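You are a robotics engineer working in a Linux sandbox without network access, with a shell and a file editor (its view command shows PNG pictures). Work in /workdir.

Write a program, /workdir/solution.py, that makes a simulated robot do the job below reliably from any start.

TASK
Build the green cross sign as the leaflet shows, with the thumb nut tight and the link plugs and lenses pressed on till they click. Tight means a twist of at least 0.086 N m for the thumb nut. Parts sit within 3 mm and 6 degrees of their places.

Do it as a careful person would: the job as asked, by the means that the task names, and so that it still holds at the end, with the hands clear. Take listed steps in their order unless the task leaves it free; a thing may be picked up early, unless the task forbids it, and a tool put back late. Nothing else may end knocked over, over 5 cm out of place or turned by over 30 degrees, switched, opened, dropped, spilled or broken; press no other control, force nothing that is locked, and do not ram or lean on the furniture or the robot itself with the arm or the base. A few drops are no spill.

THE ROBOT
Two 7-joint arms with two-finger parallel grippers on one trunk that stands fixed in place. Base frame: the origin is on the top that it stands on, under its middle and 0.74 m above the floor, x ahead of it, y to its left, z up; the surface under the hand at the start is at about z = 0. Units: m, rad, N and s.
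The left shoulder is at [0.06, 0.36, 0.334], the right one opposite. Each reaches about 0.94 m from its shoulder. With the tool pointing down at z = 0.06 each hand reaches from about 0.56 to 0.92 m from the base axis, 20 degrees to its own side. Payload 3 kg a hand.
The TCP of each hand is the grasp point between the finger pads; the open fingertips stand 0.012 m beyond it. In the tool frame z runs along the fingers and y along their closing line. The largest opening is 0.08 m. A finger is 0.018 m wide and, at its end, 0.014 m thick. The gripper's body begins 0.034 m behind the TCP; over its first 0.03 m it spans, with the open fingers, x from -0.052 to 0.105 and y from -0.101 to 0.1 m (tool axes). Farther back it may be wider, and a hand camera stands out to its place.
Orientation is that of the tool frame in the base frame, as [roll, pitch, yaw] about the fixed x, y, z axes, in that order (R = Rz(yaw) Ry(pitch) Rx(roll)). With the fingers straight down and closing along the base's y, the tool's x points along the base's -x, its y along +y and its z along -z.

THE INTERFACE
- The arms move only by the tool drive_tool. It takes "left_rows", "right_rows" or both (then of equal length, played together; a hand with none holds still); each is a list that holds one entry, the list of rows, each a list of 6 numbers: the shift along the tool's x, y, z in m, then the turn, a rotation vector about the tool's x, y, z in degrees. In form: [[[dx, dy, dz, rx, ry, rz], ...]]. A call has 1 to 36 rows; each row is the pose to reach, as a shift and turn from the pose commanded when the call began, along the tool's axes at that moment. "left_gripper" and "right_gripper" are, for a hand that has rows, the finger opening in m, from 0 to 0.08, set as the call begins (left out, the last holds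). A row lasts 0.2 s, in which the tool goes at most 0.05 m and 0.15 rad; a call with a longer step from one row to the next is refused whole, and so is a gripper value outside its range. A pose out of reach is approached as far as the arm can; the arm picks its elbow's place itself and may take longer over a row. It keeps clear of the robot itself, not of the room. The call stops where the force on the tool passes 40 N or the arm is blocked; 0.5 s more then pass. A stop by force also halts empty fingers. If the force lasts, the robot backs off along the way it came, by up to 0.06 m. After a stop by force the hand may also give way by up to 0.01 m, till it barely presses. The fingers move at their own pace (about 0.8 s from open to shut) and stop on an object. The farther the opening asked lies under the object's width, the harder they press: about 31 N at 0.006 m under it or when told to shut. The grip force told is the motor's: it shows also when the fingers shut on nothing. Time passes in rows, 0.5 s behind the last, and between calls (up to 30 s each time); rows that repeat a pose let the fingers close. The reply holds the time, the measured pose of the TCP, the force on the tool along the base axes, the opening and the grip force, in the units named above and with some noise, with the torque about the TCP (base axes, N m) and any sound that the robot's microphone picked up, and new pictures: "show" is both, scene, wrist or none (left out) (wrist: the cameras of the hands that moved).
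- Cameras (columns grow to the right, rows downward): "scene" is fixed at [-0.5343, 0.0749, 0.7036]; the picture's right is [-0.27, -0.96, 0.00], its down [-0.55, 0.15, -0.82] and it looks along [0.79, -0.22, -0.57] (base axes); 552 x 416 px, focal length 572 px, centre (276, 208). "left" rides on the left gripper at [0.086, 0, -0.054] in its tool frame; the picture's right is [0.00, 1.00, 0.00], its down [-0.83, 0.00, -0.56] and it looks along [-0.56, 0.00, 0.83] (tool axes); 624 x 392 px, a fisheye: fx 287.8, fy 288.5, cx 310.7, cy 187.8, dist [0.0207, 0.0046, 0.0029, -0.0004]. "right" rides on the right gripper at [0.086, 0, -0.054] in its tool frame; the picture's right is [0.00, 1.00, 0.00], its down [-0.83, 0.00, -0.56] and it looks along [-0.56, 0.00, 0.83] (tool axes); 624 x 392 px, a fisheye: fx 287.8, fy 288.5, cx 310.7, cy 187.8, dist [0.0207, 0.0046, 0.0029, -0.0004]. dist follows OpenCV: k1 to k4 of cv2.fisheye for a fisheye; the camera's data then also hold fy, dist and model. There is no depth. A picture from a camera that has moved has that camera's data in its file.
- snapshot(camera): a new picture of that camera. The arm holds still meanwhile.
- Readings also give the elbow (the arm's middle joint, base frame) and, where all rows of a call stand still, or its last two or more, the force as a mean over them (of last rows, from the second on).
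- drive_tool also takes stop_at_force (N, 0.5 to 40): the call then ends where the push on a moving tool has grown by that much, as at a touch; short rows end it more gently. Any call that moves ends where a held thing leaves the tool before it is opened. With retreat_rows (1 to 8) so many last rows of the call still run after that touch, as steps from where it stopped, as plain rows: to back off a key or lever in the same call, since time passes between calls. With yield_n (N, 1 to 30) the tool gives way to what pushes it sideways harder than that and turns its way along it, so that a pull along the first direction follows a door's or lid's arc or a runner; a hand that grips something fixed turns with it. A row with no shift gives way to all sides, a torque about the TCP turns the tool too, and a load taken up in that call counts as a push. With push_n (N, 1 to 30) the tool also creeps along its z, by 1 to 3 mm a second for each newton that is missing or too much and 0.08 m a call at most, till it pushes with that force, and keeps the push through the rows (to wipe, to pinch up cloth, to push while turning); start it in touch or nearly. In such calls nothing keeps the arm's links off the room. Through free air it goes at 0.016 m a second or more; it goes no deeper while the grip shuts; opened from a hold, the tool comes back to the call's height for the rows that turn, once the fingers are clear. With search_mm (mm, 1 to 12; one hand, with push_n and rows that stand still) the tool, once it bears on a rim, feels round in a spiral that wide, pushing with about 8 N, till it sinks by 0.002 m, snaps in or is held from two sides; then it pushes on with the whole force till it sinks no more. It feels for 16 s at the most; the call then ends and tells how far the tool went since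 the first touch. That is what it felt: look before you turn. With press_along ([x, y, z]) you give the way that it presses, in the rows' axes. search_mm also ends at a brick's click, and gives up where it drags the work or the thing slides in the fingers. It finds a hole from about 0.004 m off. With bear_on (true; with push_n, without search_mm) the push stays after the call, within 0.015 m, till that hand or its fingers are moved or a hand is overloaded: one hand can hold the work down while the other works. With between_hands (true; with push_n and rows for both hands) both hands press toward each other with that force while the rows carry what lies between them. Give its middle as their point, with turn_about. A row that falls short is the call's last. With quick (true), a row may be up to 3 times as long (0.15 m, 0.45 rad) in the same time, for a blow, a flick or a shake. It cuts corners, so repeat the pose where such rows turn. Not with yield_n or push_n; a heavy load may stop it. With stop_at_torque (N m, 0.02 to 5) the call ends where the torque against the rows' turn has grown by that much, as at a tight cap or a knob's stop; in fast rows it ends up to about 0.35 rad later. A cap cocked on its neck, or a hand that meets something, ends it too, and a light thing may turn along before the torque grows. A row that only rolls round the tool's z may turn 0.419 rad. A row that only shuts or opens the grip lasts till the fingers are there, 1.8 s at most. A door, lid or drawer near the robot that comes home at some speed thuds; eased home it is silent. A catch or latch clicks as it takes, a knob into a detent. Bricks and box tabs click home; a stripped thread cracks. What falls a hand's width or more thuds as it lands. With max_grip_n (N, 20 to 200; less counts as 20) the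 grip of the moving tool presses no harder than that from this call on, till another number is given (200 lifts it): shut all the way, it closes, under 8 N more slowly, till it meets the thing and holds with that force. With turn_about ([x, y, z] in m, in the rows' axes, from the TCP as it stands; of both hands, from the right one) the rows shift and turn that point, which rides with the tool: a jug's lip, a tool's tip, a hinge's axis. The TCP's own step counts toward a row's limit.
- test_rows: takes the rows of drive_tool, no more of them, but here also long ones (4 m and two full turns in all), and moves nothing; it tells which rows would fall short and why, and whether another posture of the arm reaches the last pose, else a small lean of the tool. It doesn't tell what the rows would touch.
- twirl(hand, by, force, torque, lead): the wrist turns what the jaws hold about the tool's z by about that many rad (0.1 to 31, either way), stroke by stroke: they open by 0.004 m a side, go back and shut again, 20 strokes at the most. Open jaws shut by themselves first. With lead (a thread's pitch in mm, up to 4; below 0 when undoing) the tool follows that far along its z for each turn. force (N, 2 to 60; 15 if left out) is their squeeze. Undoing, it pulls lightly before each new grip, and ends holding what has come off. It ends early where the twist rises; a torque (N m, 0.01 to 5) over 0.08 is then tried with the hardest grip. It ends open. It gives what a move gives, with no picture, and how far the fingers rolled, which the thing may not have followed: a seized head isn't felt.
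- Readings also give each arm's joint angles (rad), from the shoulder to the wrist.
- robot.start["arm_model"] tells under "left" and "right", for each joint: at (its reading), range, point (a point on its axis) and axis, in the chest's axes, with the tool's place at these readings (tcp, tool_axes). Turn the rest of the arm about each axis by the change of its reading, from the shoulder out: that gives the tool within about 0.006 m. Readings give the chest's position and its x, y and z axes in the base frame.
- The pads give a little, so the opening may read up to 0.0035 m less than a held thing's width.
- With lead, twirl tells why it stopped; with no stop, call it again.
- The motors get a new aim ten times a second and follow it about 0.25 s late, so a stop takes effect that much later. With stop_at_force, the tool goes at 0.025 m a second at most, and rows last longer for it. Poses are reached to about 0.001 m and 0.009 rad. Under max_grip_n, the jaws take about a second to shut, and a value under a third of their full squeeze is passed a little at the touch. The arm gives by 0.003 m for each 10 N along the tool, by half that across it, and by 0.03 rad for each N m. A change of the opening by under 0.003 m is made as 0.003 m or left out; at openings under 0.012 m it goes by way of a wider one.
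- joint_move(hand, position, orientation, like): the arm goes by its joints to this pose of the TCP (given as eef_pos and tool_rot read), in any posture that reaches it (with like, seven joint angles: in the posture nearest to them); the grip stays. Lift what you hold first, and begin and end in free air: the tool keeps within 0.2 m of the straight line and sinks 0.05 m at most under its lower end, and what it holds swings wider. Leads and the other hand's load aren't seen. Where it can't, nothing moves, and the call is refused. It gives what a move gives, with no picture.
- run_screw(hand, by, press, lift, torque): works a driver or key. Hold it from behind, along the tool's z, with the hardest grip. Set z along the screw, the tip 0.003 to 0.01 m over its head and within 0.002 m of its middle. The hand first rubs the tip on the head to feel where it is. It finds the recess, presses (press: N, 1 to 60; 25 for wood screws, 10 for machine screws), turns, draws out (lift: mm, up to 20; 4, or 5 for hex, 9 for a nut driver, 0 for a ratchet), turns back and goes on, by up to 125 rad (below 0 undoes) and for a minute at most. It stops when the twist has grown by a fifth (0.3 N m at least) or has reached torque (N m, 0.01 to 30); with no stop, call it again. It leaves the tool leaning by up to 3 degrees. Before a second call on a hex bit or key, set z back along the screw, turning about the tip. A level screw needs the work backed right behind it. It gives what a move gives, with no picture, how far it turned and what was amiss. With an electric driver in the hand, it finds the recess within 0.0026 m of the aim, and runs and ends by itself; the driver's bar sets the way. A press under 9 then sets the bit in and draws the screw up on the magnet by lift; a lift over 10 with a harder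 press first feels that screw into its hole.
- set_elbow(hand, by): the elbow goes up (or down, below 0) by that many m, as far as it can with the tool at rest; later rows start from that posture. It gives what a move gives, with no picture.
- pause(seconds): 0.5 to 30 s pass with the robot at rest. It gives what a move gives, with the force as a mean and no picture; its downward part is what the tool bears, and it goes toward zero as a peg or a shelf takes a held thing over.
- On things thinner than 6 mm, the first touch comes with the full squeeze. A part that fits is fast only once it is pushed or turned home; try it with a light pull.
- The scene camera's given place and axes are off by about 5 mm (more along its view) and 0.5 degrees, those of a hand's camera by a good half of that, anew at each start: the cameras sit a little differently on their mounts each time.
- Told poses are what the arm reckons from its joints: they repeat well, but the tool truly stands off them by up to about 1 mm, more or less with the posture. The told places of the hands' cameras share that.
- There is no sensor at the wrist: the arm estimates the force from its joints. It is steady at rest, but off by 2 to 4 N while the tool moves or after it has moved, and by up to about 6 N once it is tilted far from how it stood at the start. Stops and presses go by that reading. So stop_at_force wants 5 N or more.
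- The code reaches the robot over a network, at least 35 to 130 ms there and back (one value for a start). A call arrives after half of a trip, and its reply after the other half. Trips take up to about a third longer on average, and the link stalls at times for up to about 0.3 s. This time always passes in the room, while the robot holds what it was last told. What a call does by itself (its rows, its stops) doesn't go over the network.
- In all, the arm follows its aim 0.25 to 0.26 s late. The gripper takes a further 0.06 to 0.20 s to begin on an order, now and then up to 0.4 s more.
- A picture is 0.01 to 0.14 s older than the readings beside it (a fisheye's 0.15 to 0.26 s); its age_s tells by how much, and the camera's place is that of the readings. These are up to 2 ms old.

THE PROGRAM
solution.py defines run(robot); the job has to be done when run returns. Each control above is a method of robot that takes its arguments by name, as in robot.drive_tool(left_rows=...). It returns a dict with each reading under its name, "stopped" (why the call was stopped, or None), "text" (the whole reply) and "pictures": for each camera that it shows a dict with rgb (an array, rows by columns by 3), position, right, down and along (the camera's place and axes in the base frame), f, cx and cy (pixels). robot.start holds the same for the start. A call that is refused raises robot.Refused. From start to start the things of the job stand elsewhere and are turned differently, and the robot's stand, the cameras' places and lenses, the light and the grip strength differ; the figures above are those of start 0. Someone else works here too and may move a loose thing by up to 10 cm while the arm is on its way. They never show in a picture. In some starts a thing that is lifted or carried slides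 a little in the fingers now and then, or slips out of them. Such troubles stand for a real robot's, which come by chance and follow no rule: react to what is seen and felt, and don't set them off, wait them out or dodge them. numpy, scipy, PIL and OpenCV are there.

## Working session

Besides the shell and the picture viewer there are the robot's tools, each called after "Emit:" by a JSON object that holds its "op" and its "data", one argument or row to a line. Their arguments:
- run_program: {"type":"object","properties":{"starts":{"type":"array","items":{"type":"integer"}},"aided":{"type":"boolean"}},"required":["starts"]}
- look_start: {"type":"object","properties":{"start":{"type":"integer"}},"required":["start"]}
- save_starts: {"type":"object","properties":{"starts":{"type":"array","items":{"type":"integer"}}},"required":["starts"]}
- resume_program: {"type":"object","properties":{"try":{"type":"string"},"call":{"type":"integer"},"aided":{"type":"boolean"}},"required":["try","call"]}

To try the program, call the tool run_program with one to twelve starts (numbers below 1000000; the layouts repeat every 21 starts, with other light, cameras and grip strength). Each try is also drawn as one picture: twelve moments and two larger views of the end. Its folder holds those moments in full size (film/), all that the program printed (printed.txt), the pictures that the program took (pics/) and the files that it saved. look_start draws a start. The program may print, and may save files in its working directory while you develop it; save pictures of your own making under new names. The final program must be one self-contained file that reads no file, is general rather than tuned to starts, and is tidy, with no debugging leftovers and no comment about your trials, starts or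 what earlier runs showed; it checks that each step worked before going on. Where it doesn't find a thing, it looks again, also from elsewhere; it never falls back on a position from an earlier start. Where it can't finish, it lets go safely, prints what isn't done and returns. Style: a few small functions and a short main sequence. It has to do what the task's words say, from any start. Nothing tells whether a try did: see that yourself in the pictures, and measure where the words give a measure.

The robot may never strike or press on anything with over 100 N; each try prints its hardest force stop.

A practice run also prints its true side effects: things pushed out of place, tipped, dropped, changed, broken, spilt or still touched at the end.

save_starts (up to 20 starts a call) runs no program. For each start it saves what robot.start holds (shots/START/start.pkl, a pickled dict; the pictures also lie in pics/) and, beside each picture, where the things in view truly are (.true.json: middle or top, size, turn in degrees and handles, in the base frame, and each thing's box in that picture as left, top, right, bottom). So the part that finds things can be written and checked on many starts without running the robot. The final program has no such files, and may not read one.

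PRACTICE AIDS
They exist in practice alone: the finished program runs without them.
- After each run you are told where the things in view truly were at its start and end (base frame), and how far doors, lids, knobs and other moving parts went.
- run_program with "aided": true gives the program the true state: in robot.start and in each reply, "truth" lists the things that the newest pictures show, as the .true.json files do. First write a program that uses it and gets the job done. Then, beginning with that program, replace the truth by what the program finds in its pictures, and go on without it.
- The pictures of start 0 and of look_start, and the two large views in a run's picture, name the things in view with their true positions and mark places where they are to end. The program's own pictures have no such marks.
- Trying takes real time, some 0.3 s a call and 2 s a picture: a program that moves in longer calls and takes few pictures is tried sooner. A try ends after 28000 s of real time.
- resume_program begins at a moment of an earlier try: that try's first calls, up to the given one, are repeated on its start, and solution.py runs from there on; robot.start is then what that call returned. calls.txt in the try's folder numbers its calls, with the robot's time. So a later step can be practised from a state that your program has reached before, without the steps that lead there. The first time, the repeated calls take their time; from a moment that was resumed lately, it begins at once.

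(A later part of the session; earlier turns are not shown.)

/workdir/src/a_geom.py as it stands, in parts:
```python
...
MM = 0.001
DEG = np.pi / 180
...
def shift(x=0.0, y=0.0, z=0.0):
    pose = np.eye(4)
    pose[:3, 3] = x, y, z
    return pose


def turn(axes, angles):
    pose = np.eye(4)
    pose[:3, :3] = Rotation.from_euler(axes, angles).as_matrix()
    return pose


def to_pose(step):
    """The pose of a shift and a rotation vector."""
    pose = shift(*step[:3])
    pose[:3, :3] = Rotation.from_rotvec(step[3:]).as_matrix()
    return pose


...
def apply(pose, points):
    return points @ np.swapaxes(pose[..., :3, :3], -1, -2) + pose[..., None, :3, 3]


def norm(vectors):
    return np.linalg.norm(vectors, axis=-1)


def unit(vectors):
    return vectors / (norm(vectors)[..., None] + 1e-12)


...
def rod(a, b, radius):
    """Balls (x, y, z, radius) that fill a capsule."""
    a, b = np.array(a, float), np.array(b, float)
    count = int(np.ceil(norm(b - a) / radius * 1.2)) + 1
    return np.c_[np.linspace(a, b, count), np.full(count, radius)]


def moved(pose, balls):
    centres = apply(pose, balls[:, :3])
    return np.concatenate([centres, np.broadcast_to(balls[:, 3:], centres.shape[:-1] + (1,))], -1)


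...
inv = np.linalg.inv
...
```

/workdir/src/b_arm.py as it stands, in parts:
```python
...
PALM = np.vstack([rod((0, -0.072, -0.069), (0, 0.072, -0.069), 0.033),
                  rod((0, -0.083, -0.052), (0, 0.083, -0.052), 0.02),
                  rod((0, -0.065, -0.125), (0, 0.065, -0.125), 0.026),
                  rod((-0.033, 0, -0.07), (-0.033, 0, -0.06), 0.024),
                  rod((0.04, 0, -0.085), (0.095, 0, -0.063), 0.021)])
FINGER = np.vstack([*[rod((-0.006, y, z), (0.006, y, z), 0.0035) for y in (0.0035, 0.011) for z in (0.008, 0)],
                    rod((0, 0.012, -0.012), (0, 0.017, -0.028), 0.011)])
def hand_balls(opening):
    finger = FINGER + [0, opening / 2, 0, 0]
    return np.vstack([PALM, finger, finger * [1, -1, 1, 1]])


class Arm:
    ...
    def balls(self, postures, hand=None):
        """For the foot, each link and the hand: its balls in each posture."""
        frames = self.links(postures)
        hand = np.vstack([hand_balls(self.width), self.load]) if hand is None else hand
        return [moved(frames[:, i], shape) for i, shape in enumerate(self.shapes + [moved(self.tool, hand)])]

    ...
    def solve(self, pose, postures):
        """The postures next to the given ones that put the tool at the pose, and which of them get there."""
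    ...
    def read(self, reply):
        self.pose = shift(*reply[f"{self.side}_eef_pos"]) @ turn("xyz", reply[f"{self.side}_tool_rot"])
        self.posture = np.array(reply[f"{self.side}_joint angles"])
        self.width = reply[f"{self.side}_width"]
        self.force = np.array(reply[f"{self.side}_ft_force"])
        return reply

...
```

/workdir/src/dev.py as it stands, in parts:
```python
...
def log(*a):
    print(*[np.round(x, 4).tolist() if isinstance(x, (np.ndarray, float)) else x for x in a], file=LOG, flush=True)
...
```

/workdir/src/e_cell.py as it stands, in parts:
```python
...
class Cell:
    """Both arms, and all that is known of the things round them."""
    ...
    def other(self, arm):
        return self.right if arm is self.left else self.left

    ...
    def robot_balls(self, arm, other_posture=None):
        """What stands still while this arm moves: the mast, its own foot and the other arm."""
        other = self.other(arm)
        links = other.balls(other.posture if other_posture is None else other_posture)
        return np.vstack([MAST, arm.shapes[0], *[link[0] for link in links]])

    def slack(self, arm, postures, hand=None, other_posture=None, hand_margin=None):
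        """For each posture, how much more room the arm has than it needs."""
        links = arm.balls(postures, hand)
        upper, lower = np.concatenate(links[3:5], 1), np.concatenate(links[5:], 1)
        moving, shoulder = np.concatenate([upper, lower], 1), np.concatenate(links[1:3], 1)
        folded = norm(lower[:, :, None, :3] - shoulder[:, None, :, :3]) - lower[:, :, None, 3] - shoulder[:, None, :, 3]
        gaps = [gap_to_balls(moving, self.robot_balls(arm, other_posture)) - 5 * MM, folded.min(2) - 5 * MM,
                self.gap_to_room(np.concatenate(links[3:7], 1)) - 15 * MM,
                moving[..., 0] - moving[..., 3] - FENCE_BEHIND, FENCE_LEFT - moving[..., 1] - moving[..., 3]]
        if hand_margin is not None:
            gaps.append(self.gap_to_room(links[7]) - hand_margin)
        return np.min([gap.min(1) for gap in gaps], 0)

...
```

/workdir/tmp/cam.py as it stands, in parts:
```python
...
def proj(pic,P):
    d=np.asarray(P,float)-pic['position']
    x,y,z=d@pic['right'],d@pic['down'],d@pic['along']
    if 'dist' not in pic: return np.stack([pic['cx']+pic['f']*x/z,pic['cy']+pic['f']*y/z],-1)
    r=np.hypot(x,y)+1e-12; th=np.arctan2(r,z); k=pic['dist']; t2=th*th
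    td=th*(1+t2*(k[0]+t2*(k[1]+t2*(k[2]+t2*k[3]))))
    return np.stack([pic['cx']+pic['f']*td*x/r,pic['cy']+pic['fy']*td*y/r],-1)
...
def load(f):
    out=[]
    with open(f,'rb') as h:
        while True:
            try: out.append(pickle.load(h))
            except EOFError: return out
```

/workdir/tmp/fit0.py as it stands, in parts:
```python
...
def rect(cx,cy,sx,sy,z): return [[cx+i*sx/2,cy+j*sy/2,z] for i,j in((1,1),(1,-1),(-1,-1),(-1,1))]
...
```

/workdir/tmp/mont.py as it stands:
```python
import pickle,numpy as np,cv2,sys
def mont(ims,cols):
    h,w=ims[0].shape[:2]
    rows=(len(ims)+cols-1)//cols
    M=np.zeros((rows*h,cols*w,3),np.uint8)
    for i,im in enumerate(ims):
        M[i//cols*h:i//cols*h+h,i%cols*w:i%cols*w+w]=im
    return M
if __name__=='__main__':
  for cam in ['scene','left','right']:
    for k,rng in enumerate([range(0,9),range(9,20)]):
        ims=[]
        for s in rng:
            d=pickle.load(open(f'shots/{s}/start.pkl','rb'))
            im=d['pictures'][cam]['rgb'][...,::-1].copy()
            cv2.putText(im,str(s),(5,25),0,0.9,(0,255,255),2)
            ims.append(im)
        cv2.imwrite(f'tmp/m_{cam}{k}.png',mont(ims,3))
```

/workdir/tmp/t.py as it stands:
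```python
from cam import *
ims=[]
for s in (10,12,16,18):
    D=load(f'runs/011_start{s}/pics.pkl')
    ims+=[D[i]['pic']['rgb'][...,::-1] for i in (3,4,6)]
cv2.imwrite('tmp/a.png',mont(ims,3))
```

View /workdir/tmp/a.png

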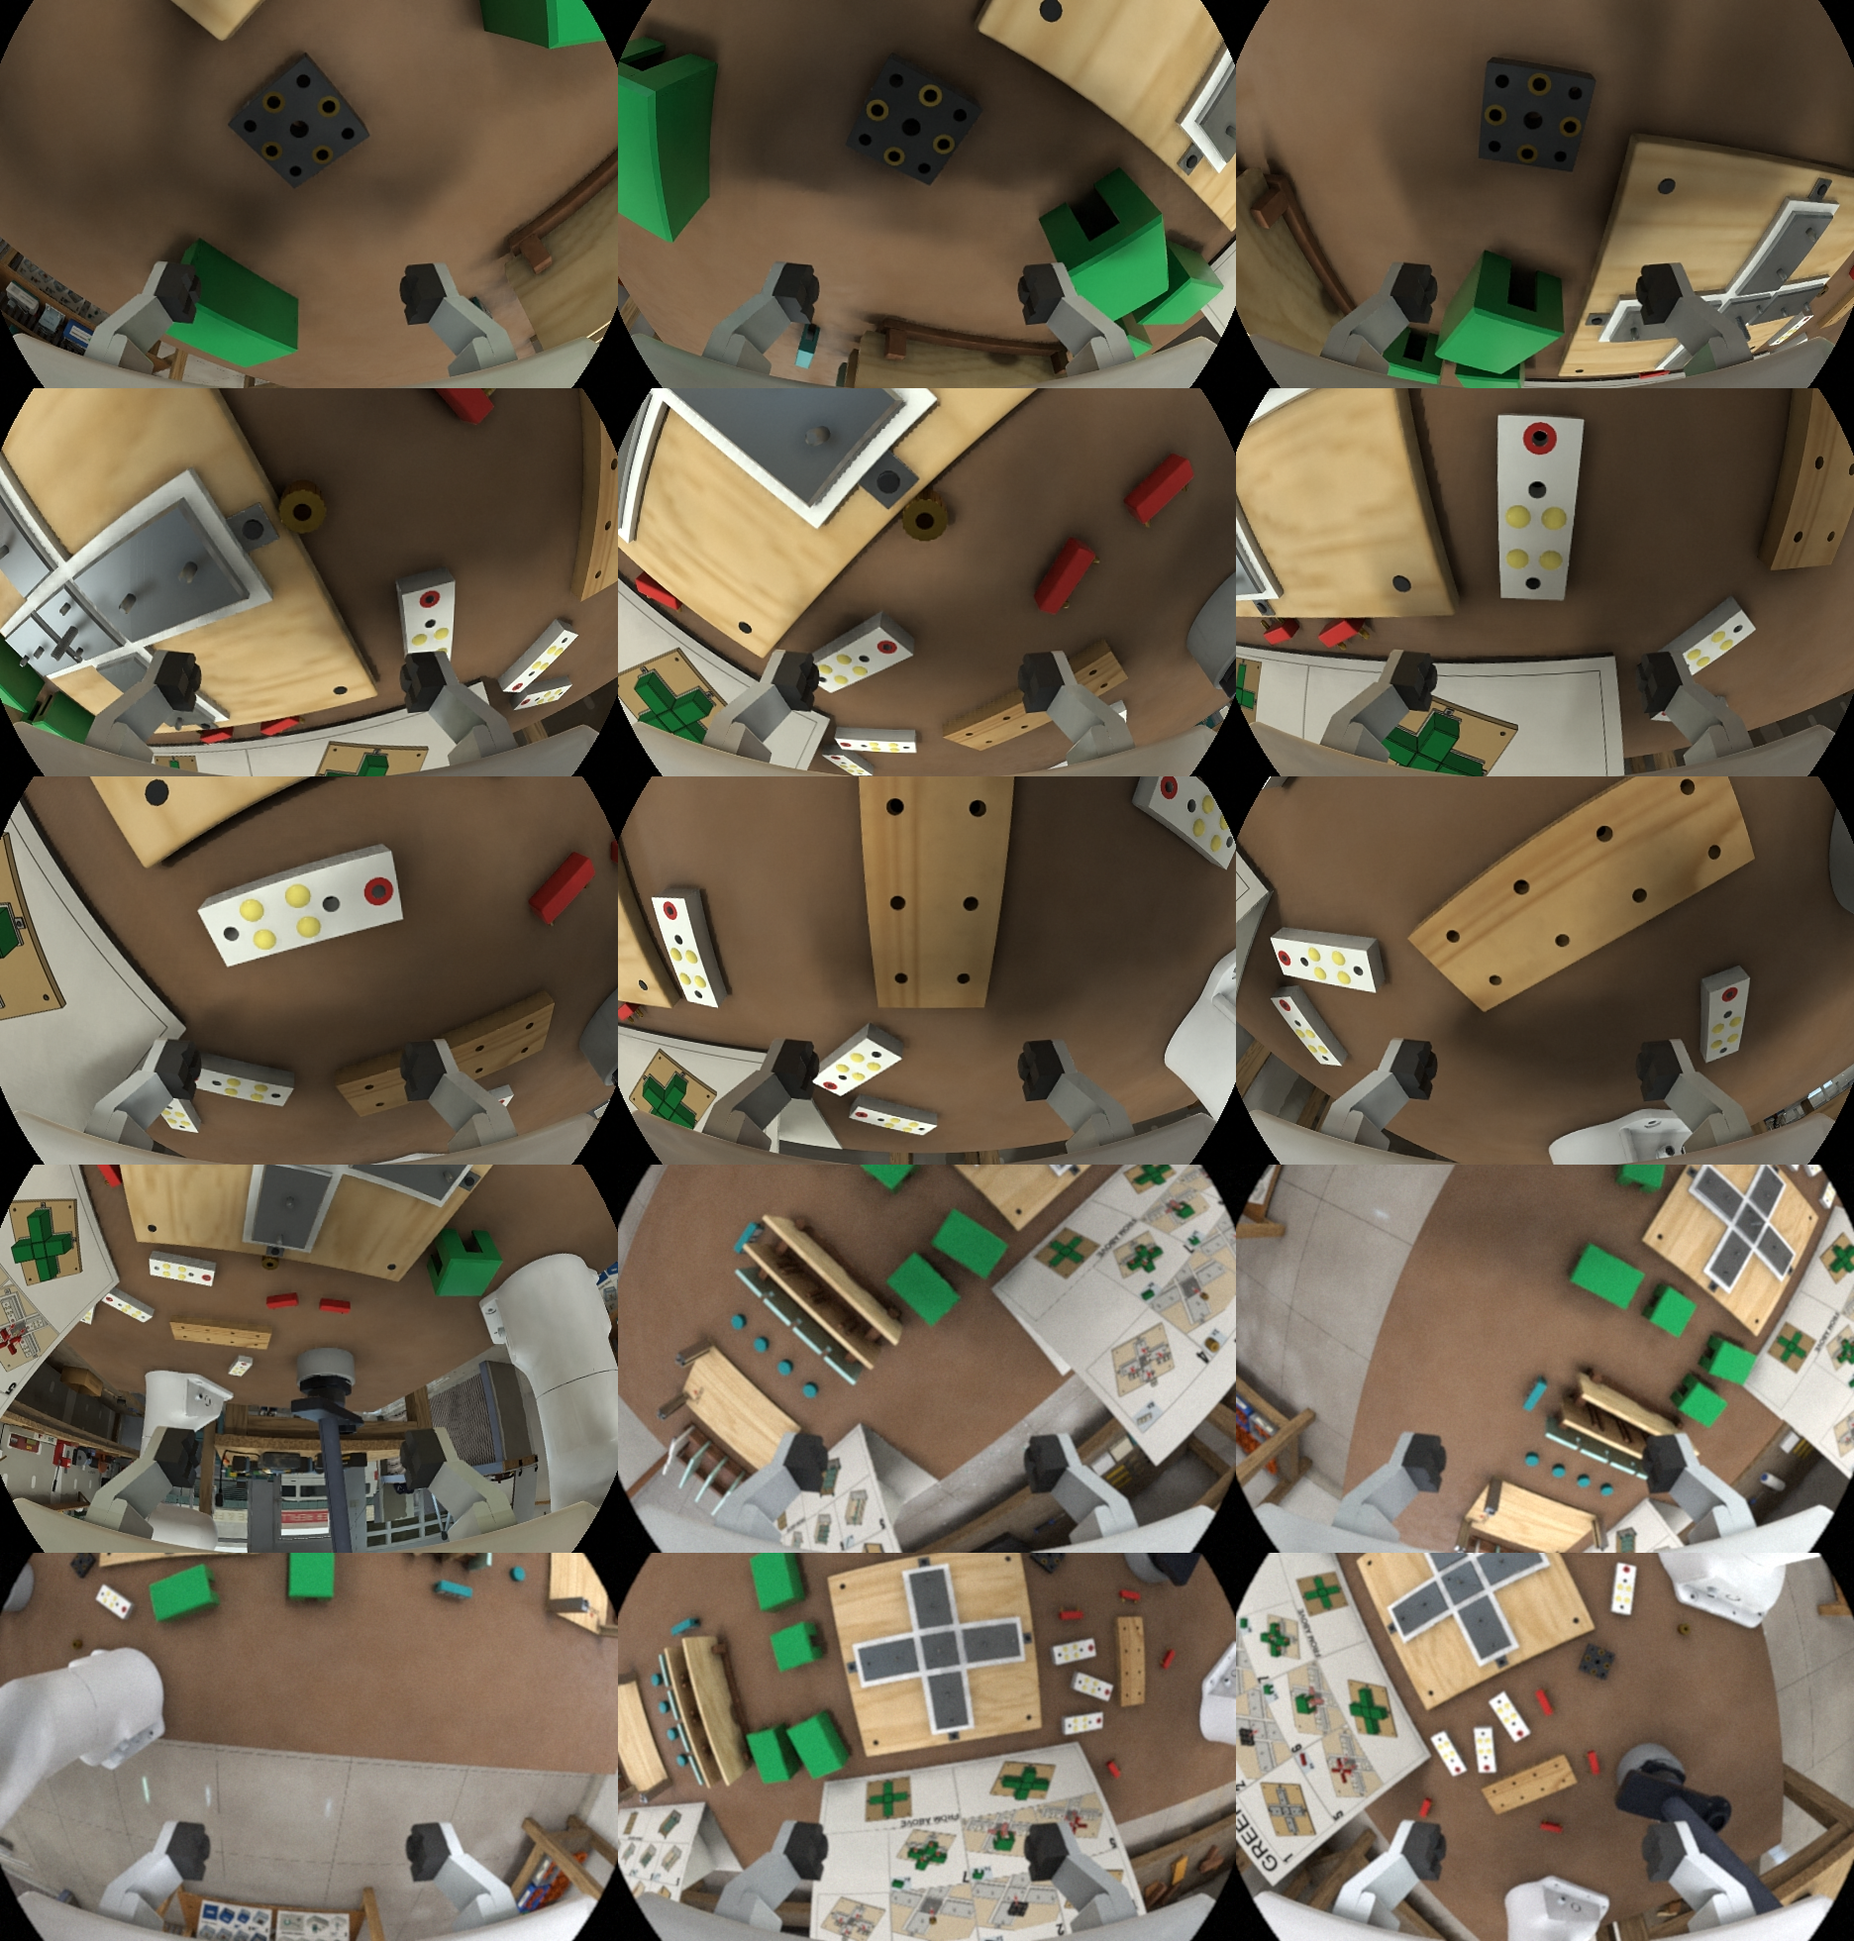

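```bash
cd /workdir && python3 tmp/t.py && echo ok
```

```text
ok
```

View /workdir/tmp/a.png

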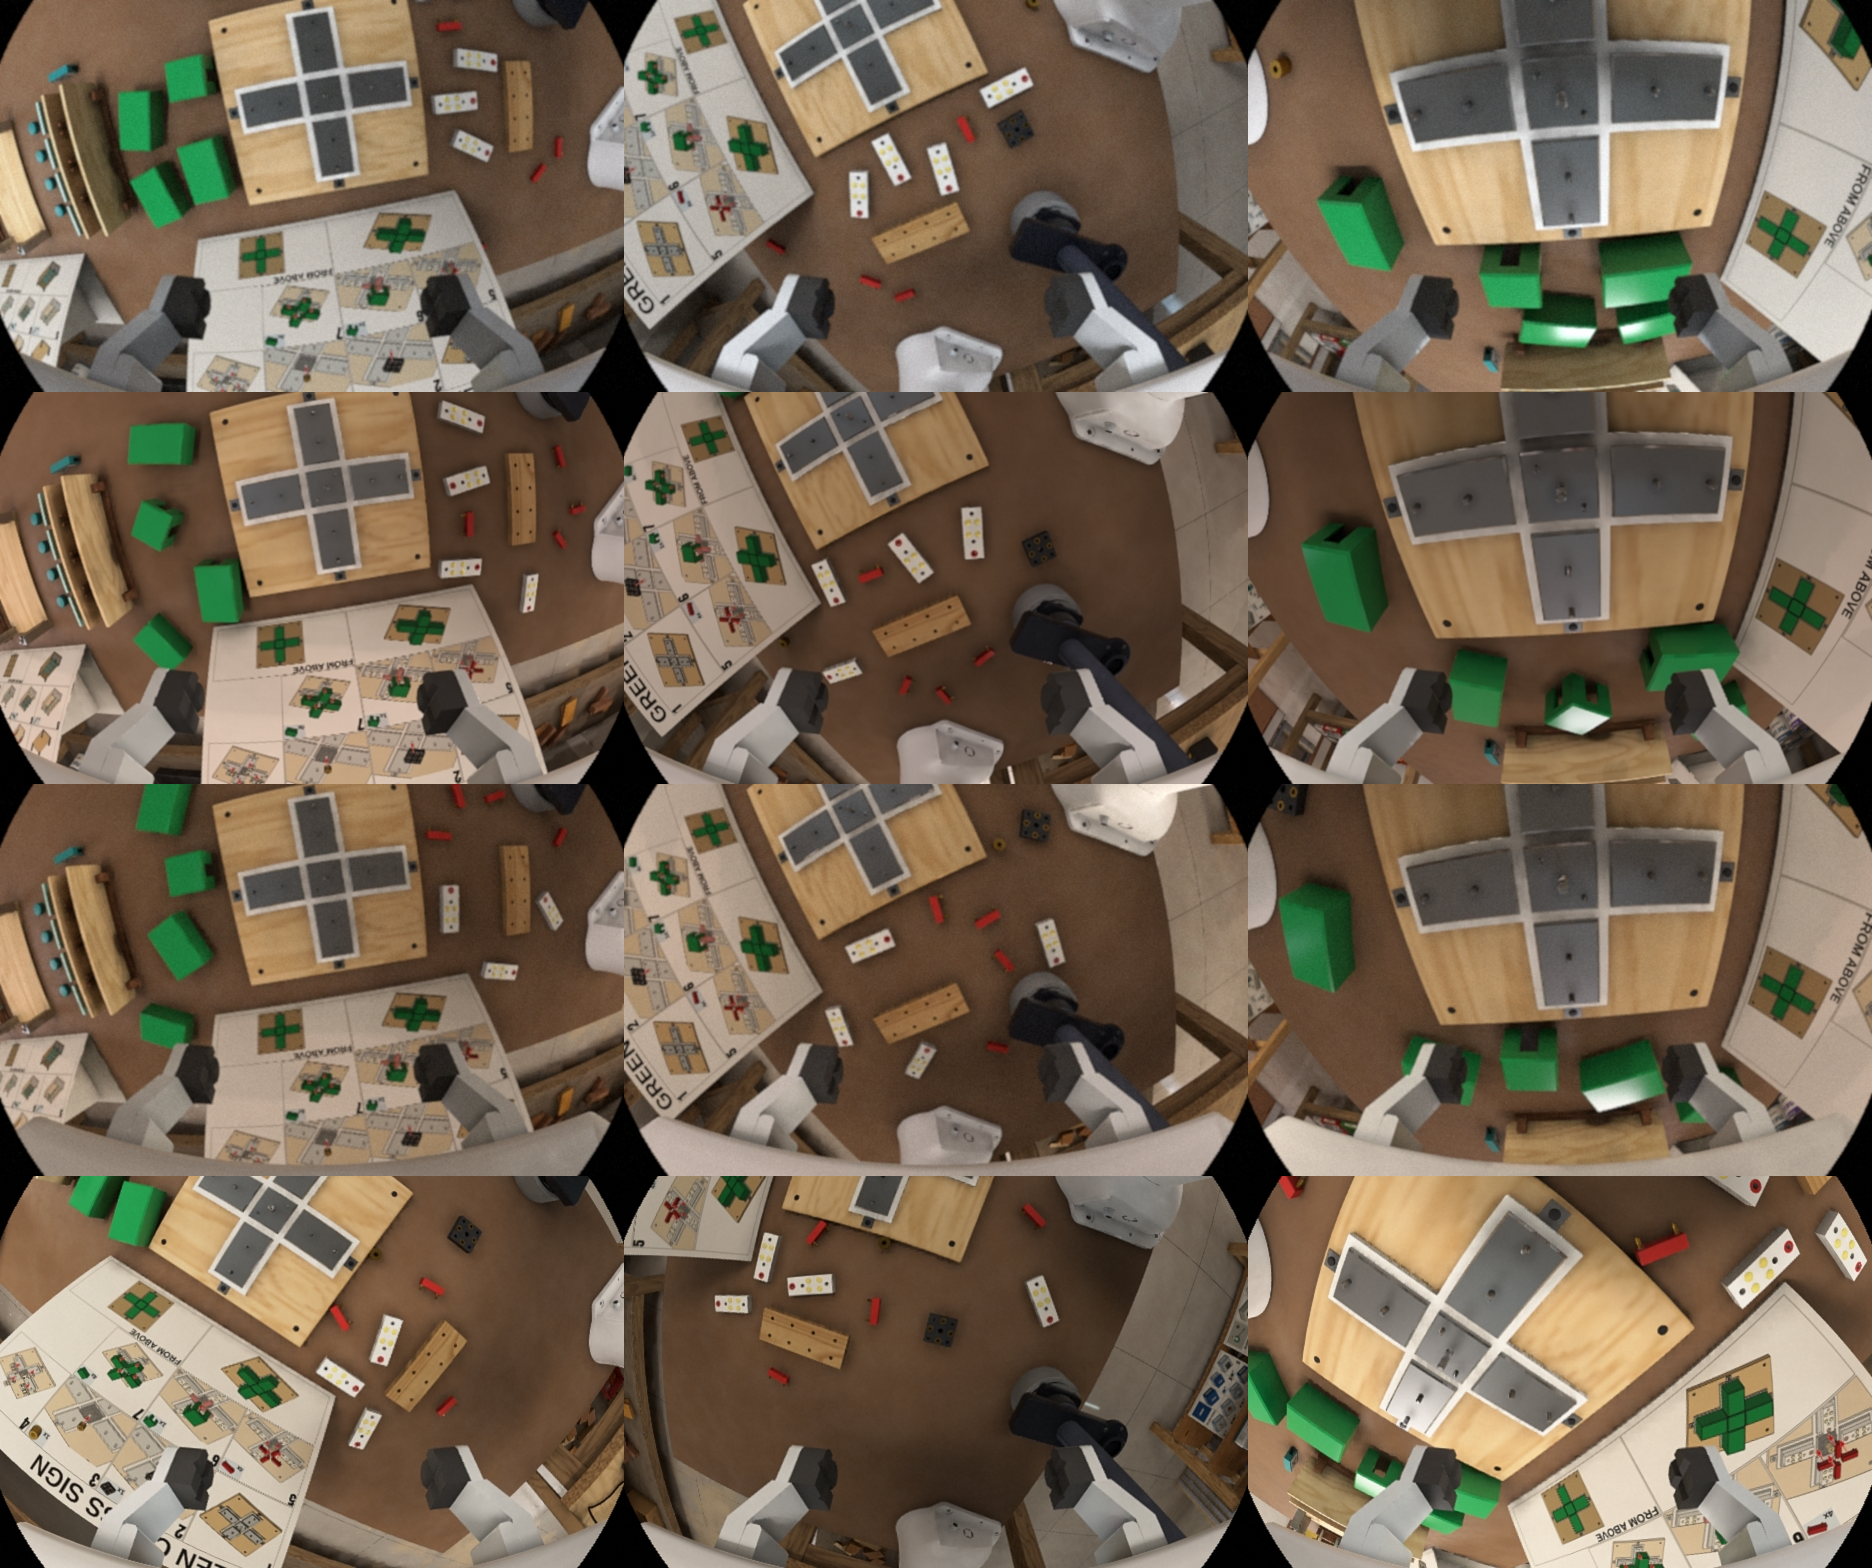

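```bash
cd /workdir && cat > tmp/t.py <<'E'
from cam import *
import collections
S=collections.defaultdict(list); other={}
for s in (1,2,10,12,15,16,18):
    D=load(f'runs/011_start{s}/pics.pkl')
    for d in D:
        pic=d['pic']; L=np.log(cv2.GaussianBlur(pic['rgb'].astype(np.float32),(0,0),0.8)+4)
        for t in d['truth']:
            if t['name'] not in ('link plug','long lens','square lens','thumb nut','light module','driver block'): other[s==18,t['name'],tuple(t['centre'])]=t
            a=np.radians(t['yaw']); off={'thumb nut':(.0055,0),'light module':(-.018,.008),'driver block':(.007,.007)}.get(t['name'],(0,0))
            for nm,P in ((t['name'],np.array([t['centre'][0]+off[0]*np.cos(a)-off[1]*np.sin(a),t['centre'][1]+off[0]*np.sin(a)+off[1]*np.cos(a),t['foot_top_z'][1]])),('table' if t['name']=='driver block' else None,np.array(t['centre'])+[-.04,0,-.006])):
                p=proj(pic,P)
                if nm and 60<p[0]<560 and 5<p[1]<260:
                    r,g,b=L[int(round(p[1])),int(round(p[0]))]; S[nm].append([r-g,g-b,r-b,np.exp(g)])
for k,v in S.items():
    if len(v)>8: print(k,len(v),np.percentile(v,[5,25,50,75,95],axis=0).T.round(2).tolist())
for k,t in sorted(other.items()):
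    if not k[0] and k[1]!='sign leaflet': print(t['name'],t['centre'],t['size'],t['yaw'],t['tilt'],t['foot_top_z'])
E
python3 tmp/t.py | sed 's/\(\.[0-9][0-9]\)[0-9]\{4,\}/\1/g'
```

```text
long lens 69 [[-1.55, -1.47, -1.42, -1.34, -1.22], [0.58, 0.6, 0.63, 0.65, 0.69], [-0.94, -0.87, -0.79, -0.68, -0.58], [104.87, 125.67, 143.05, 162.78, 180.37]]
square lens 16 [[-1.51, -1.46, -1.42, -1.37, -1.28], [0.6, 0.61, 0.64, 0.66, 0.67], [-0.9, -0.86, -0.77, -0.7, -0.62], [107.19, 122.95, 148.64, 157.26, 182.15]]
label clip 12 [[-1.06, -1.03, -0.91, -0.86, -0.77], [-0.04, -0.03, 0.01, 0.02, 0.05], [-1.08, -1.07, -0.9, -0.83, -0.74], [104.46, 112.93, 134.71, 152.02, 168.88]]
link plug 74 [[0.41, 0.86, 1.07, 1.22, 1.34], [0.06, 0.12, 0.17, 0.25, 0.33], [0.65, 1.07, 1.24, 1.34, 1.52], [27.77, 38.5, 44.34, 52.05, 63.4]]
driver block 15 [[-0.03, -0.01, 0.02, 0.07, 0.11], [-0.04, 0.01, 0.05, 0.08, 0.18], [-0.06, 0.01, 0.08, 0.12, 0.3], [31.42, 36.99, 41.42, 48.49, 57.14]]
table 14 [[0.18, 0.22, 0.25, 0.31, 0.31], [0.19, 0.22, 0.26, 0.3, 0.33], [0.38, 0.44, 0.52, 0.6, 0.64], [55.83, 65.83, 74.95, 82.64, 90.43]]
light module 74 [[-0.02, -0.0, 0.02, 0.06, 0.1], [0.0, 0.02, 0.04, 0.07, 0.1], [-0.01, 0.02, 0.07, 0.13, 0.19], [133.3, 169.25, 192.77, 226.62, 254.99]]
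thumb nut 22 [[0.17, 0.22, 0.27, 0.32, 0.37], [0.41, 0.62, 0.74, 0.86, 1.06], [0.71, 0.82, 1.0, 1.16, 1.36], [38.43, 47.69, 56.75, 64.66, 90.97]]
label clip [0.543, -0.567, 0.014] [0.05, 0.014, 0.027] -45.0 0 [0.0, 0.027]
plug block [0.169, 0.076, 0.006] [0.052, 0.144, 0.012] -44.0 0 [0.0, 0.012]
plug block [0.174, 0.082, 0.006] [0.052, 0.144, 0.012] -45.0 0 [0.0, 0.012]
plug block [0.181, 0.084, 0.006] [0.052, 0.144, 0.012] -47.0 0 [0.0, 0.012]
side panel [0.61, -0.418, 0.046] [0.23, 0.011, 0.074] -135.0 0 [0.009, 0.084]
```

```bash
cd /workdir && cat > src/c_things.py <<'E'


# ---------------------------------------------------------------- the things

def solid(size, centre=(0, 0, 0)):
    """The corners of a cuboid that is given in mm."""
    return np.unique(np.array(list(itertools.product((-0.5, 0.5), repeat=3))) * size + centre, axis=0) * MM


def disc(diameter, x, y, *heights):
    """Points round a level disc or an upright cylinder that is given in mm."""
    return np.array([(x + diameter / 2 * np.cos(a), y + diameter / 2 * np.sin(a), z)
                     for a in np.arange(16) * np.pi / 8 for z in heights]) * MM


def quarter_turns(count=4):
    return [turn("z", 2 * np.pi * i / count) for i in range(count)]


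def fourfold(tint, points):
    return [(tint, apply(quarter, points)) for quarter in quarter_turns()]


def lens_body(length):
    return "green", np.vstack([solid((length, 54, 39.5), (0, 0, -1.25)), solid((length - 5, 49, 0), (0, 0, 21))])


@dataclass(eq=False)
class Kind:
    """A kind of thing, about its middle: z is up and x points away from the stud once it is fitted."""
    name: str
    size: np.ndarray
    symmetry: int
    shapes: list


@dataclass(eq=False)
class Part:
    kind: Kind
    pose: np.ndarray
    match: float = 1.0
    seen_from: float = np.inf
    fitted: bool = False

    @property
    def place(self):
        return self.pose[:3, 3]

    @property
    def boxes(self):
        pins = [(self.pose @ shift(x, 0, -9.5 * MM), (4 * MM, 4 * MM, 7 * MM)) for x in (-14 * MM, 14 * MM)]
        return [(self.pose, self.kind.size)] + pins * (self.kind is PLUG)


DRIVER = Kind("driver block", np.array([40, 40, 12]) * MM, 4,
              [("black", solid((40, 40, 12))), *fourfold("brass", disc(8, 14.5, 0, 6))])
NUT = Kind("thumb nut", np.array([16, 16, 14]) * MM, 16, [("brass", disc(16, 0, 0, -7, 7)), ("dark", disc(6.4, 0, 0, 7))])
MODULE = Kind("light module", np.array([70, 26, 12]) * MM, 1,
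              [("white", solid((70, 26, 0), (0, 0, 6))), ("red", disc(10, -28, 0, 6)),
               *[("brass", disc(8, x, y, 6.5)) for x in (-1, 16) for y in (-6, 6)]])
PLUG = Kind("link plug", np.array([37, 12, 12]) * MM, 2,
            [("red", solid((37, 12, 12))), *[("brass", disc(3.6, x, 0, -6, -13)) for x in (-14, 14)]])
SQUARE_LENS = Kind("square lens", np.array([54, 54, 42]) * MM, 4,
                   [lens_body(54), *fourfold("dark", solid((0, 18, 32), (-27, 0, -5)))])
LONG_LENS = Kind("long lens", np.array([84, 54, 42]) * MM, 1, [lens_body(84), ("dark", solid((0, 18, 32), (-42, 0, -5)))])
PLUG_BLOCK = Kind("plug block", np.array([52, 144, 12]) * MM, 2,
                  [("wood", solid((52, 144, 12))), *[("dark", disc(5.6, x, y, 6)) for x in (-14, 14) for y in (-54, -18, 18, 54)]])
BOARD = Kind("base", np.array([266, 266, 12]) * MM, 4,
             [("grey", solid((232, 62, 4), (0, 0, 8))), ("grey", solid((62, 232, 4), (0, 0, 8))),
              *fourfold("dark", disc(8, 114.5, 114.5, 6.3))])
LEAFLET = Kind("leaflet", np.array([420, 4, 282]) * MM, 1, [("white", solid((420, 0, 282), (0, -2, 0)))])
E
cat > src/d_vision.py <<'E'


# ---------------------------------------------------------------- seeing

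def ramp(values, low, high):
    return np.clip((values - low) / (high - low), 0, 1)


def tints(rgb):
    """For each colour that matters, how well each pixel has it."""
    r, g, b = np.moveaxis(np.log(rgb + 4), 2, 0)
    grey = ramp(abs(r - b), 0.42, 0.15)
    return {"green": ramp(np.minimum(g - r, g - b), 0.1, 0.35), "red": ramp(r - g, 0.45, 0.9), "grey": grey,
            "white": grey * ramp(g, 4.2, 4.9), "black": grey * ramp(g, 4.7, 4.2), "dark": -g,
            "brass": ramp(g - b, 0.35, 0.75) * (r > g - 0.1), "wood": ramp(1.5 * g - 0.5 * r - b, 0.18, 0.28) * (r > g)}


class View:
    """A picture of a hand camera. The balls are those of the robot, which hides what lies behind them."""

    def __init__(self, arm, picture, balls):
        self.arm, self.told = arm, shift(*picture["position"])
        axes = np.transpose([picture["right"], picture["down"], picture["along"]])
        self.told[:3, :3] = Rotation.from_matrix(axes).as_matrix()
        self.focal, self.centre = np.array([picture["f"], picture["fy"]]), np.array([picture["cx"], picture["cy"]])
        self.distortion = [*picture["dist"][::-1], 1]
        self.rgb = cv2.GaussianBlur(picture["rgb"].astype(np.float32), (0, 0), 0.8)
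        self.tints = tints(self.rgb)
        self.free = np.zeros(self.rgb.shape[:2], np.float32)
        self.free[3:-3, 3:-3] = 9
        self.free *= norm(np.indices(self.free.shape).T[..., ::-1] - self.centre).T < 1.07 * self.focal[0]
        distances = norm(balls[:, :3] - self.eye)
        for i in np.argsort(-distances):
            middle = self.project(balls[i:i + 1, :3])[0]
            if norm(middle - self.centre) < 1.3 * self.focal[0] and distances[i] > 1.5 * balls[i, 3]:
                radius = self.focal[0] * np.arcsin(balls[i, 3] / distances[i]) + 4
                cv2.circle(self.free, middle.round().astype(int).tolist(), int(radius), distances[i] - balls[i, 3], -1)

    @property
    def pose(self):
        return self.told @ self.arm.mount

    @property
    def eye(self):
        return self.pose[:3, 3]

    def pixels(self, rays):
        off_axis = np.arctan2(norm(rays[..., :2]), rays[..., 2])[..., None]
        return self.centre + self.focal * unit(rays[..., :2]) * off_axis * np.polyval(self.distortion, off_axis ** 2)

    def project(self, points):
        return self.pixels(apply(inv(self.pose), points))

    def sees(self, points, boxes=()):
        """Which points lie in the picture with neither the robot nor one of the boxes in front of them."""
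        seen = sample(self.free, self.project(points), cv2.INTER_NEAREST) > norm(points - self.eye)
        for pose, size in boxes:
            eye, half = apply(inv(pose), self.eye), np.asarray(size) / 2 - 0.3 * MM
            rays = apply(inv(pose), points) - eye + 1e-12
            middle, reach = -eye / rays, half / abs(rays)
            seen &= np.maximum((middle - reach).max(-1), 0) > np.minimum((middle + reach).min(-1), 1)
        return seen


def sample(image, pixels, how=cv2.INTER_LINEAR):
    places = pixels.reshape(len(pixels), -1, 2).astype(np.float32)
    return cv2.remap(image, places, None, how).reshape(pixels.shape[:-1] + image.shape[2:])


def outline(view, corners):
    """Points along the outline of a convex shape as the view has it, and the outward way there in the picture."""
    rays = corners - view.eye
    facing = Rotation.align_vectors([[0, 0, 1]], [rays.mean(0)])[0].apply(rays)
    rim = corners[cv2.convexHull((1000 * facing[:, :2] / facing[:, 2:]).astype(np.float32), returnPoints=False)[:, 0]]
    rim = np.vstack([rim, rim[:1]])
    run = np.r_[0, np.cumsum(norm(np.diff(view.project(rim), axis=0)))]
    marks = (np.arange(count := int(run[-1] / 4) + 1) + 0.5) * run[-1] / count
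    behind, points, ahead = [np.stack([np.interp(marks + lead, run, axis) for axis in rim.T], 1) for lead in (-1, 0, 1)]
    return points, unit(view.project(ahead) - view.project(behind))[:, ::-1] * [1, -1]


def edge_offsets(view, tint, pixels, outward, reach):
    """How many pixels outward the tint ends at each of the pixels; NaN where it has no edge within reach."""
    steps = np.arange(-reach - 2.5, reach + 2.6, 0.5)
    across = pixels[:, None] + outward[:, None] * steps[:, None]
    shade, colour, steps = sample(view.tints[tint], across), sample(view.rgb, across), steps[4:-4]
    drop, slope = shade[:, :-8] - shade[:, 8:], norm(colour[:, 3:-5] - colour[:, 5:-3])
    before, here, after = slope[:, :-2], slope[:, 1:-1], slope[:, 2:]
    offsets = steps[1:-1] + 0.25 * (before - after) / np.minimum(before - 2 * here + after, -1e-6)
    merit = drop[:, 1:-1] * (drop[:, 1:-1] > 0.18) * (here > before) * (here >= after) / (1 + (steps[1:-1] / reach) ** 2)
    return np.where(merit.max(1) > 0, offsets[np.arange(len(pixels)), merit.argmax(1)], np.nan)


def edges(view, kind, pose, reach, boxes=()):
    """The outline points of a thing that are in sight, the outward ways, the offsets of the edges, the share in sight."""
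    found, share = [], None
    for tint, corners in kind.shapes:
        points, outward = outline(view, apply(pose, corners))
        seen = view.sees(points, [*boxes, (pose, kind.size)] if found else boxes)
        share = share if found else seen.mean()
        found.append(np.c_[points, outward, edge_offsets(view, tint, view.project(points), outward, reach)][seen])
    found = np.vstack(found)
    return found[:, :3], found[:, 3:5], found[:, 5], share


def best_change(misses, so_far, spread, scale):
    """The change of the unknowns that makes the misses (pixels) small; stray misses count little."""
    now = misses(np.zeros(len(spread)))
    slopes = np.stack([(misses(1e-6 * nudge) - now) / 1e-6 for nudge in np.eye(len(spread))], 1)
    change = np.zeros(len(spread))
    for width in np.geomspace(3 * scale, scale, 8):
        weighted = slopes.T / (1 + ((now + slopes @ change) / width) ** 2) ** 2
        change = -np.linalg.solve(weighted @ slopes + np.diag(spread ** -2.0), weighted @ now + so_far / spread ** 2)
    return change


def fit(views, kind, pose, spread, boxes=(), axes=np.eye(3), reaches=(8, 4, 2)):
    """Moves the pose till the thing's outlines lie on edges. The spread (mm, degrees) is its freedom along the axes."""
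    spread, so_far, frame = np.array(spread) * [MM, MM, MM, DEG, DEG, DEG], np.zeros(6), pose.copy()
    frame[:3, :3] = axes
    for reach in reaches:
        found = [(view, *edges(view, kind, pose, reach, boxes)[:3]) for view in views]

        def misses(change):
            motion = frame @ to_pose(change) @ inv(frame)
            return np.concatenate([(((view.project(apply(motion, points)) - view.project(points)) * outward).sum(1)
                                    - offsets)[offsets == offsets] for view, points, outward, offsets in found])

        change = best_change(misses, so_far, spread, 0.3 * reach)
        pose, so_far = frame @ to_pose(change) @ inv(frame) @ pose, so_far + change
    return pose


def agreement(view, kind, pose, boxes=()):
    """The share of a thing's outlines that the picture bears out, the votes for it, and the share that is in sight."""
    *_, offsets, share = edges(view, kind, pose, 2, boxes)
    hits = (abs(offsets) < 1.2).sum()
    return hits / (len(offsets) + 1), hits - 0.3 * len(offsets), share


def ground_grid(centre, half, cell):
    steps = np.arange(-round(half / cell), round(half / cell) + 1) * cell
    return np.stack(np.meshgrid(centre[0] + steps, centre[1] + steps, [0.0], indexing="ij"), -1)[:, :, 0]


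def ground_map(views, tint, grid, heights, boxes=()):
    """Seen from above: where a column can stand that has the tint at all these heights in all views."""
    layers = [np.where(view.sees(points, boxes), sample(view.tints[tint], view.project(points)), np.nan)
              for view in views for points in [grid + [0, 0, height] for height in heights]]
    return np.nan_to_num(np.fmin.reduce(layers))


def matches(ground, grid, inside, around, yaws, least):
    """Poses, the best first, where the map is full within the inside rectangles (x, y, length, width) and empty around."""
    cell = grid[1, 0, 0] - grid[0, 0, 0]
    local, scores = ground_grid((0, 0), norm(np.array(around[2:])) / 2 + norm(np.array(around[:2])), cell), []
    for yaw in yaws:
        *inner, outer = [ramp((abs(apply(turn("z", -yaw), local)[..., :2] - rect[:2]) - np.array(rect[2:]) / 2).max(-1),
                              cell / 2, -cell / 2) for rect in (*inside, around)]
        inner = np.max(inner, 0)
        scores.append(cv2.filter2D(ground, -1, inner / inner.sum() - (outer - inner) / (outer - inner).sum()))
    best, yaw = np.max(scores, 0), yaws[np.argmax(scores, 0)]
    poses = []
    while best.max() > least and len(poses) < 8:
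        peak = np.unravel_index(best.argmax(), best.shape)
        poses.append(shift(*grid[peak]) @ turn("z", yaw[peak]))
        best[norm(grid - grid[peak]) < 0.6 * max(inside[0][2:])] = 0
    return poses
E
cat > tmp/off.py <<'E'
import sys,pickle,time,types,glob
sys.path.insert(0,'/workdir/tmp')
from cam import load,mont
for f in sorted(glob.glob('/workdir/src/[a-z]_*.py')): exec(compile(open(f).read(),f,'exec'))
def cell_for(s):
    class R: start=pickle.load(open(f'/workdir/shots/{s%21 if s%21<20 else 0}/start.pkl','rb')); Refused=KeyError
    return Cell(R)
def view_of(cell,d):
    for a in cell.arms: a.read(d['state'])
    a=cell.left if d['cam']=='left' else cell.right
    v=View(a,d['pic'],cell.hiding_balls(a)); v.raw=d['pic']['rgb']; v.d=d; return v
def draw(view,things,k=2,im=None):
    im=cv2.resize(np.ascontiguousarray(view.raw[...,::-1]),None,fx=k,fy=k,interpolation=cv2.INTER_CUBIC) if im is None else im
    for kind,pose in things:
        P,n,o,_=edges(view,kind,pose,2)
        if len(P):
            for p,e in zip(view.project(P),o): cv2.circle(im,tuple(np.round(((p+.5)*k-.5)*16).astype(int).tolist()),14,(255,255,0) if abs(e)<1.2 else (255,0,255),-1,cv2.LINE_AA,4)
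    return im
def yaw(p): return round(float(np.degrees(np.arctan2(p[1,0],p[0,0]))),1)
def mm(v): return np.round(np.asarray(v)*1000,1).tolist()
E
python3 - <<'E'
import re
p='/workdir/src/b_arm.py'; s=open(p).read()
s=s.replace("""                  rod((0, -0.083, -0.052), (0, 0.083, -0.052), 0.02),
""","""                  *[rod((x, -0.087, -0.048), (x, 0.087, -0.048), 0.015) for x in (-0.006, 0.006)],
""")
s=s.replace("for z in (0.008, 0)],","for z in (0.0085, 0.003, -0.003)],")
open(p,'w').write(s)
p='/workdir/src/e_cell.py'; s=open(p).read()
s=s.replace("""    def slack(""","""    def hiding_balls(self, arm):
        own = [link[0] for link in arm.balls(arm.posture)[1:4]]
        return np.vstack([self.robot_balls(arm), *own, moved(arm.pose, hand_balls(arm.width))])

    def slack(""",1)
open(p,'w').write(s)
E
cat > tmp/t.py <<'E'
from off import *
ims=[]
for s in (1,10,18):
    c=cell_for(s); V=[view_of(c,d) for d in load(f'runs/011_start{s}/pics.pkl')]; S=V[:5]+V[7:]
    t=time.time(); g=ground_grid((.42,-.22),.54,.003)
    grey=ground_map(S,'grey',g,[.016]); b=matches(grey,g,[(0,0,.232,.062),(0,0,.062,.232)],(0,0,.266,.266),np.arange(0,90,3)*DEG,.5)
    white=ground_map(S,'white',g,[.002,.02]); l=matches(white,g,[(0,.02,.42,.03)],(0,.01,.46,.05),np.arange(-170,-9,2)*DEG,.4)
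    wood=ground_map(S,'wood',g,[.02,.05,.075])
    print(s,time.time()-t,[(mm(p[:2,3]),yaw(p)) for p in b],[(mm(p[:2,3]),yaw(p)) for p in l])
    B=fit(S,BOARD,b[0]@shift(z=.006),(10,10,.01,.01,.01,3)); LL=[fit(S,LEAFLET,p@turn('x',-20*DEG)@shift(0,.002,.141),(10,10,.01,.01,.01,3)) for p in l]
    print('  ',mm(B[:3,3]),yaw(B),[(mm((p@shift(0,-.002,.141))[:3,3]),yaw(p)) for p in LL],[(t['centre'],t['yaw']) for t in V[3].d['truth'] if 'leaf' in t['name']])
    ims+=[cv2.resize((np.dstack([grey,white,wood])*255).astype(np.uint8)[::-1,::-1],(624,624))]
    for i in (3,6):
        im=draw(V[i],[(BOARD,B)]+[(LEAFLET,p) for p in LL],1); im[V[i].free<9]=im[V[i].free<9]//2+np.uint8([100,0,0]); ims.append(np.vstack([im,np.zeros((232,624,3),np.uint8)]))
cv2.imwrite('tmp/a.png',mont(ims,3))
E
python3 tmp/t.py
```

```text
1 2.907196283340454 [([357.0, -175.0], 45.0), ([960.0, -418.0], 0.0)] [([471.0, -31.0], -46.0)]
   [356.4, -176.7, 6.0] 44.9 [([547.1, 35.3, 265.0], -45.9)] [([0.541, 0.039, 0.133], -45.0)]
10 2.789036989212036 [([357.0, -172.0], 45.0), ([960.0, -409.0], 0.0)] [([501.0, -70.0], -44.0)]
   [356.2, -172.6, 6.0] 45.0 [([572.0, 2.4, 265.0], -43.9)] [([0.569, 0.002, 0.133], -43.0)]
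18 2.575098752975464 [([330.0, -274.0], 0.0)] [([708.0, -670.0], -90.0), ([693.0, -418.0], -84.0)]
   [328.3, -276.0, 6.0] 0.1 [([806.1, -660.9, 265.0], -90.3), ([791.3, -406.2, 265.0], -84.1)] [([0.601, -0.259, 0.133], -88.0)]
```

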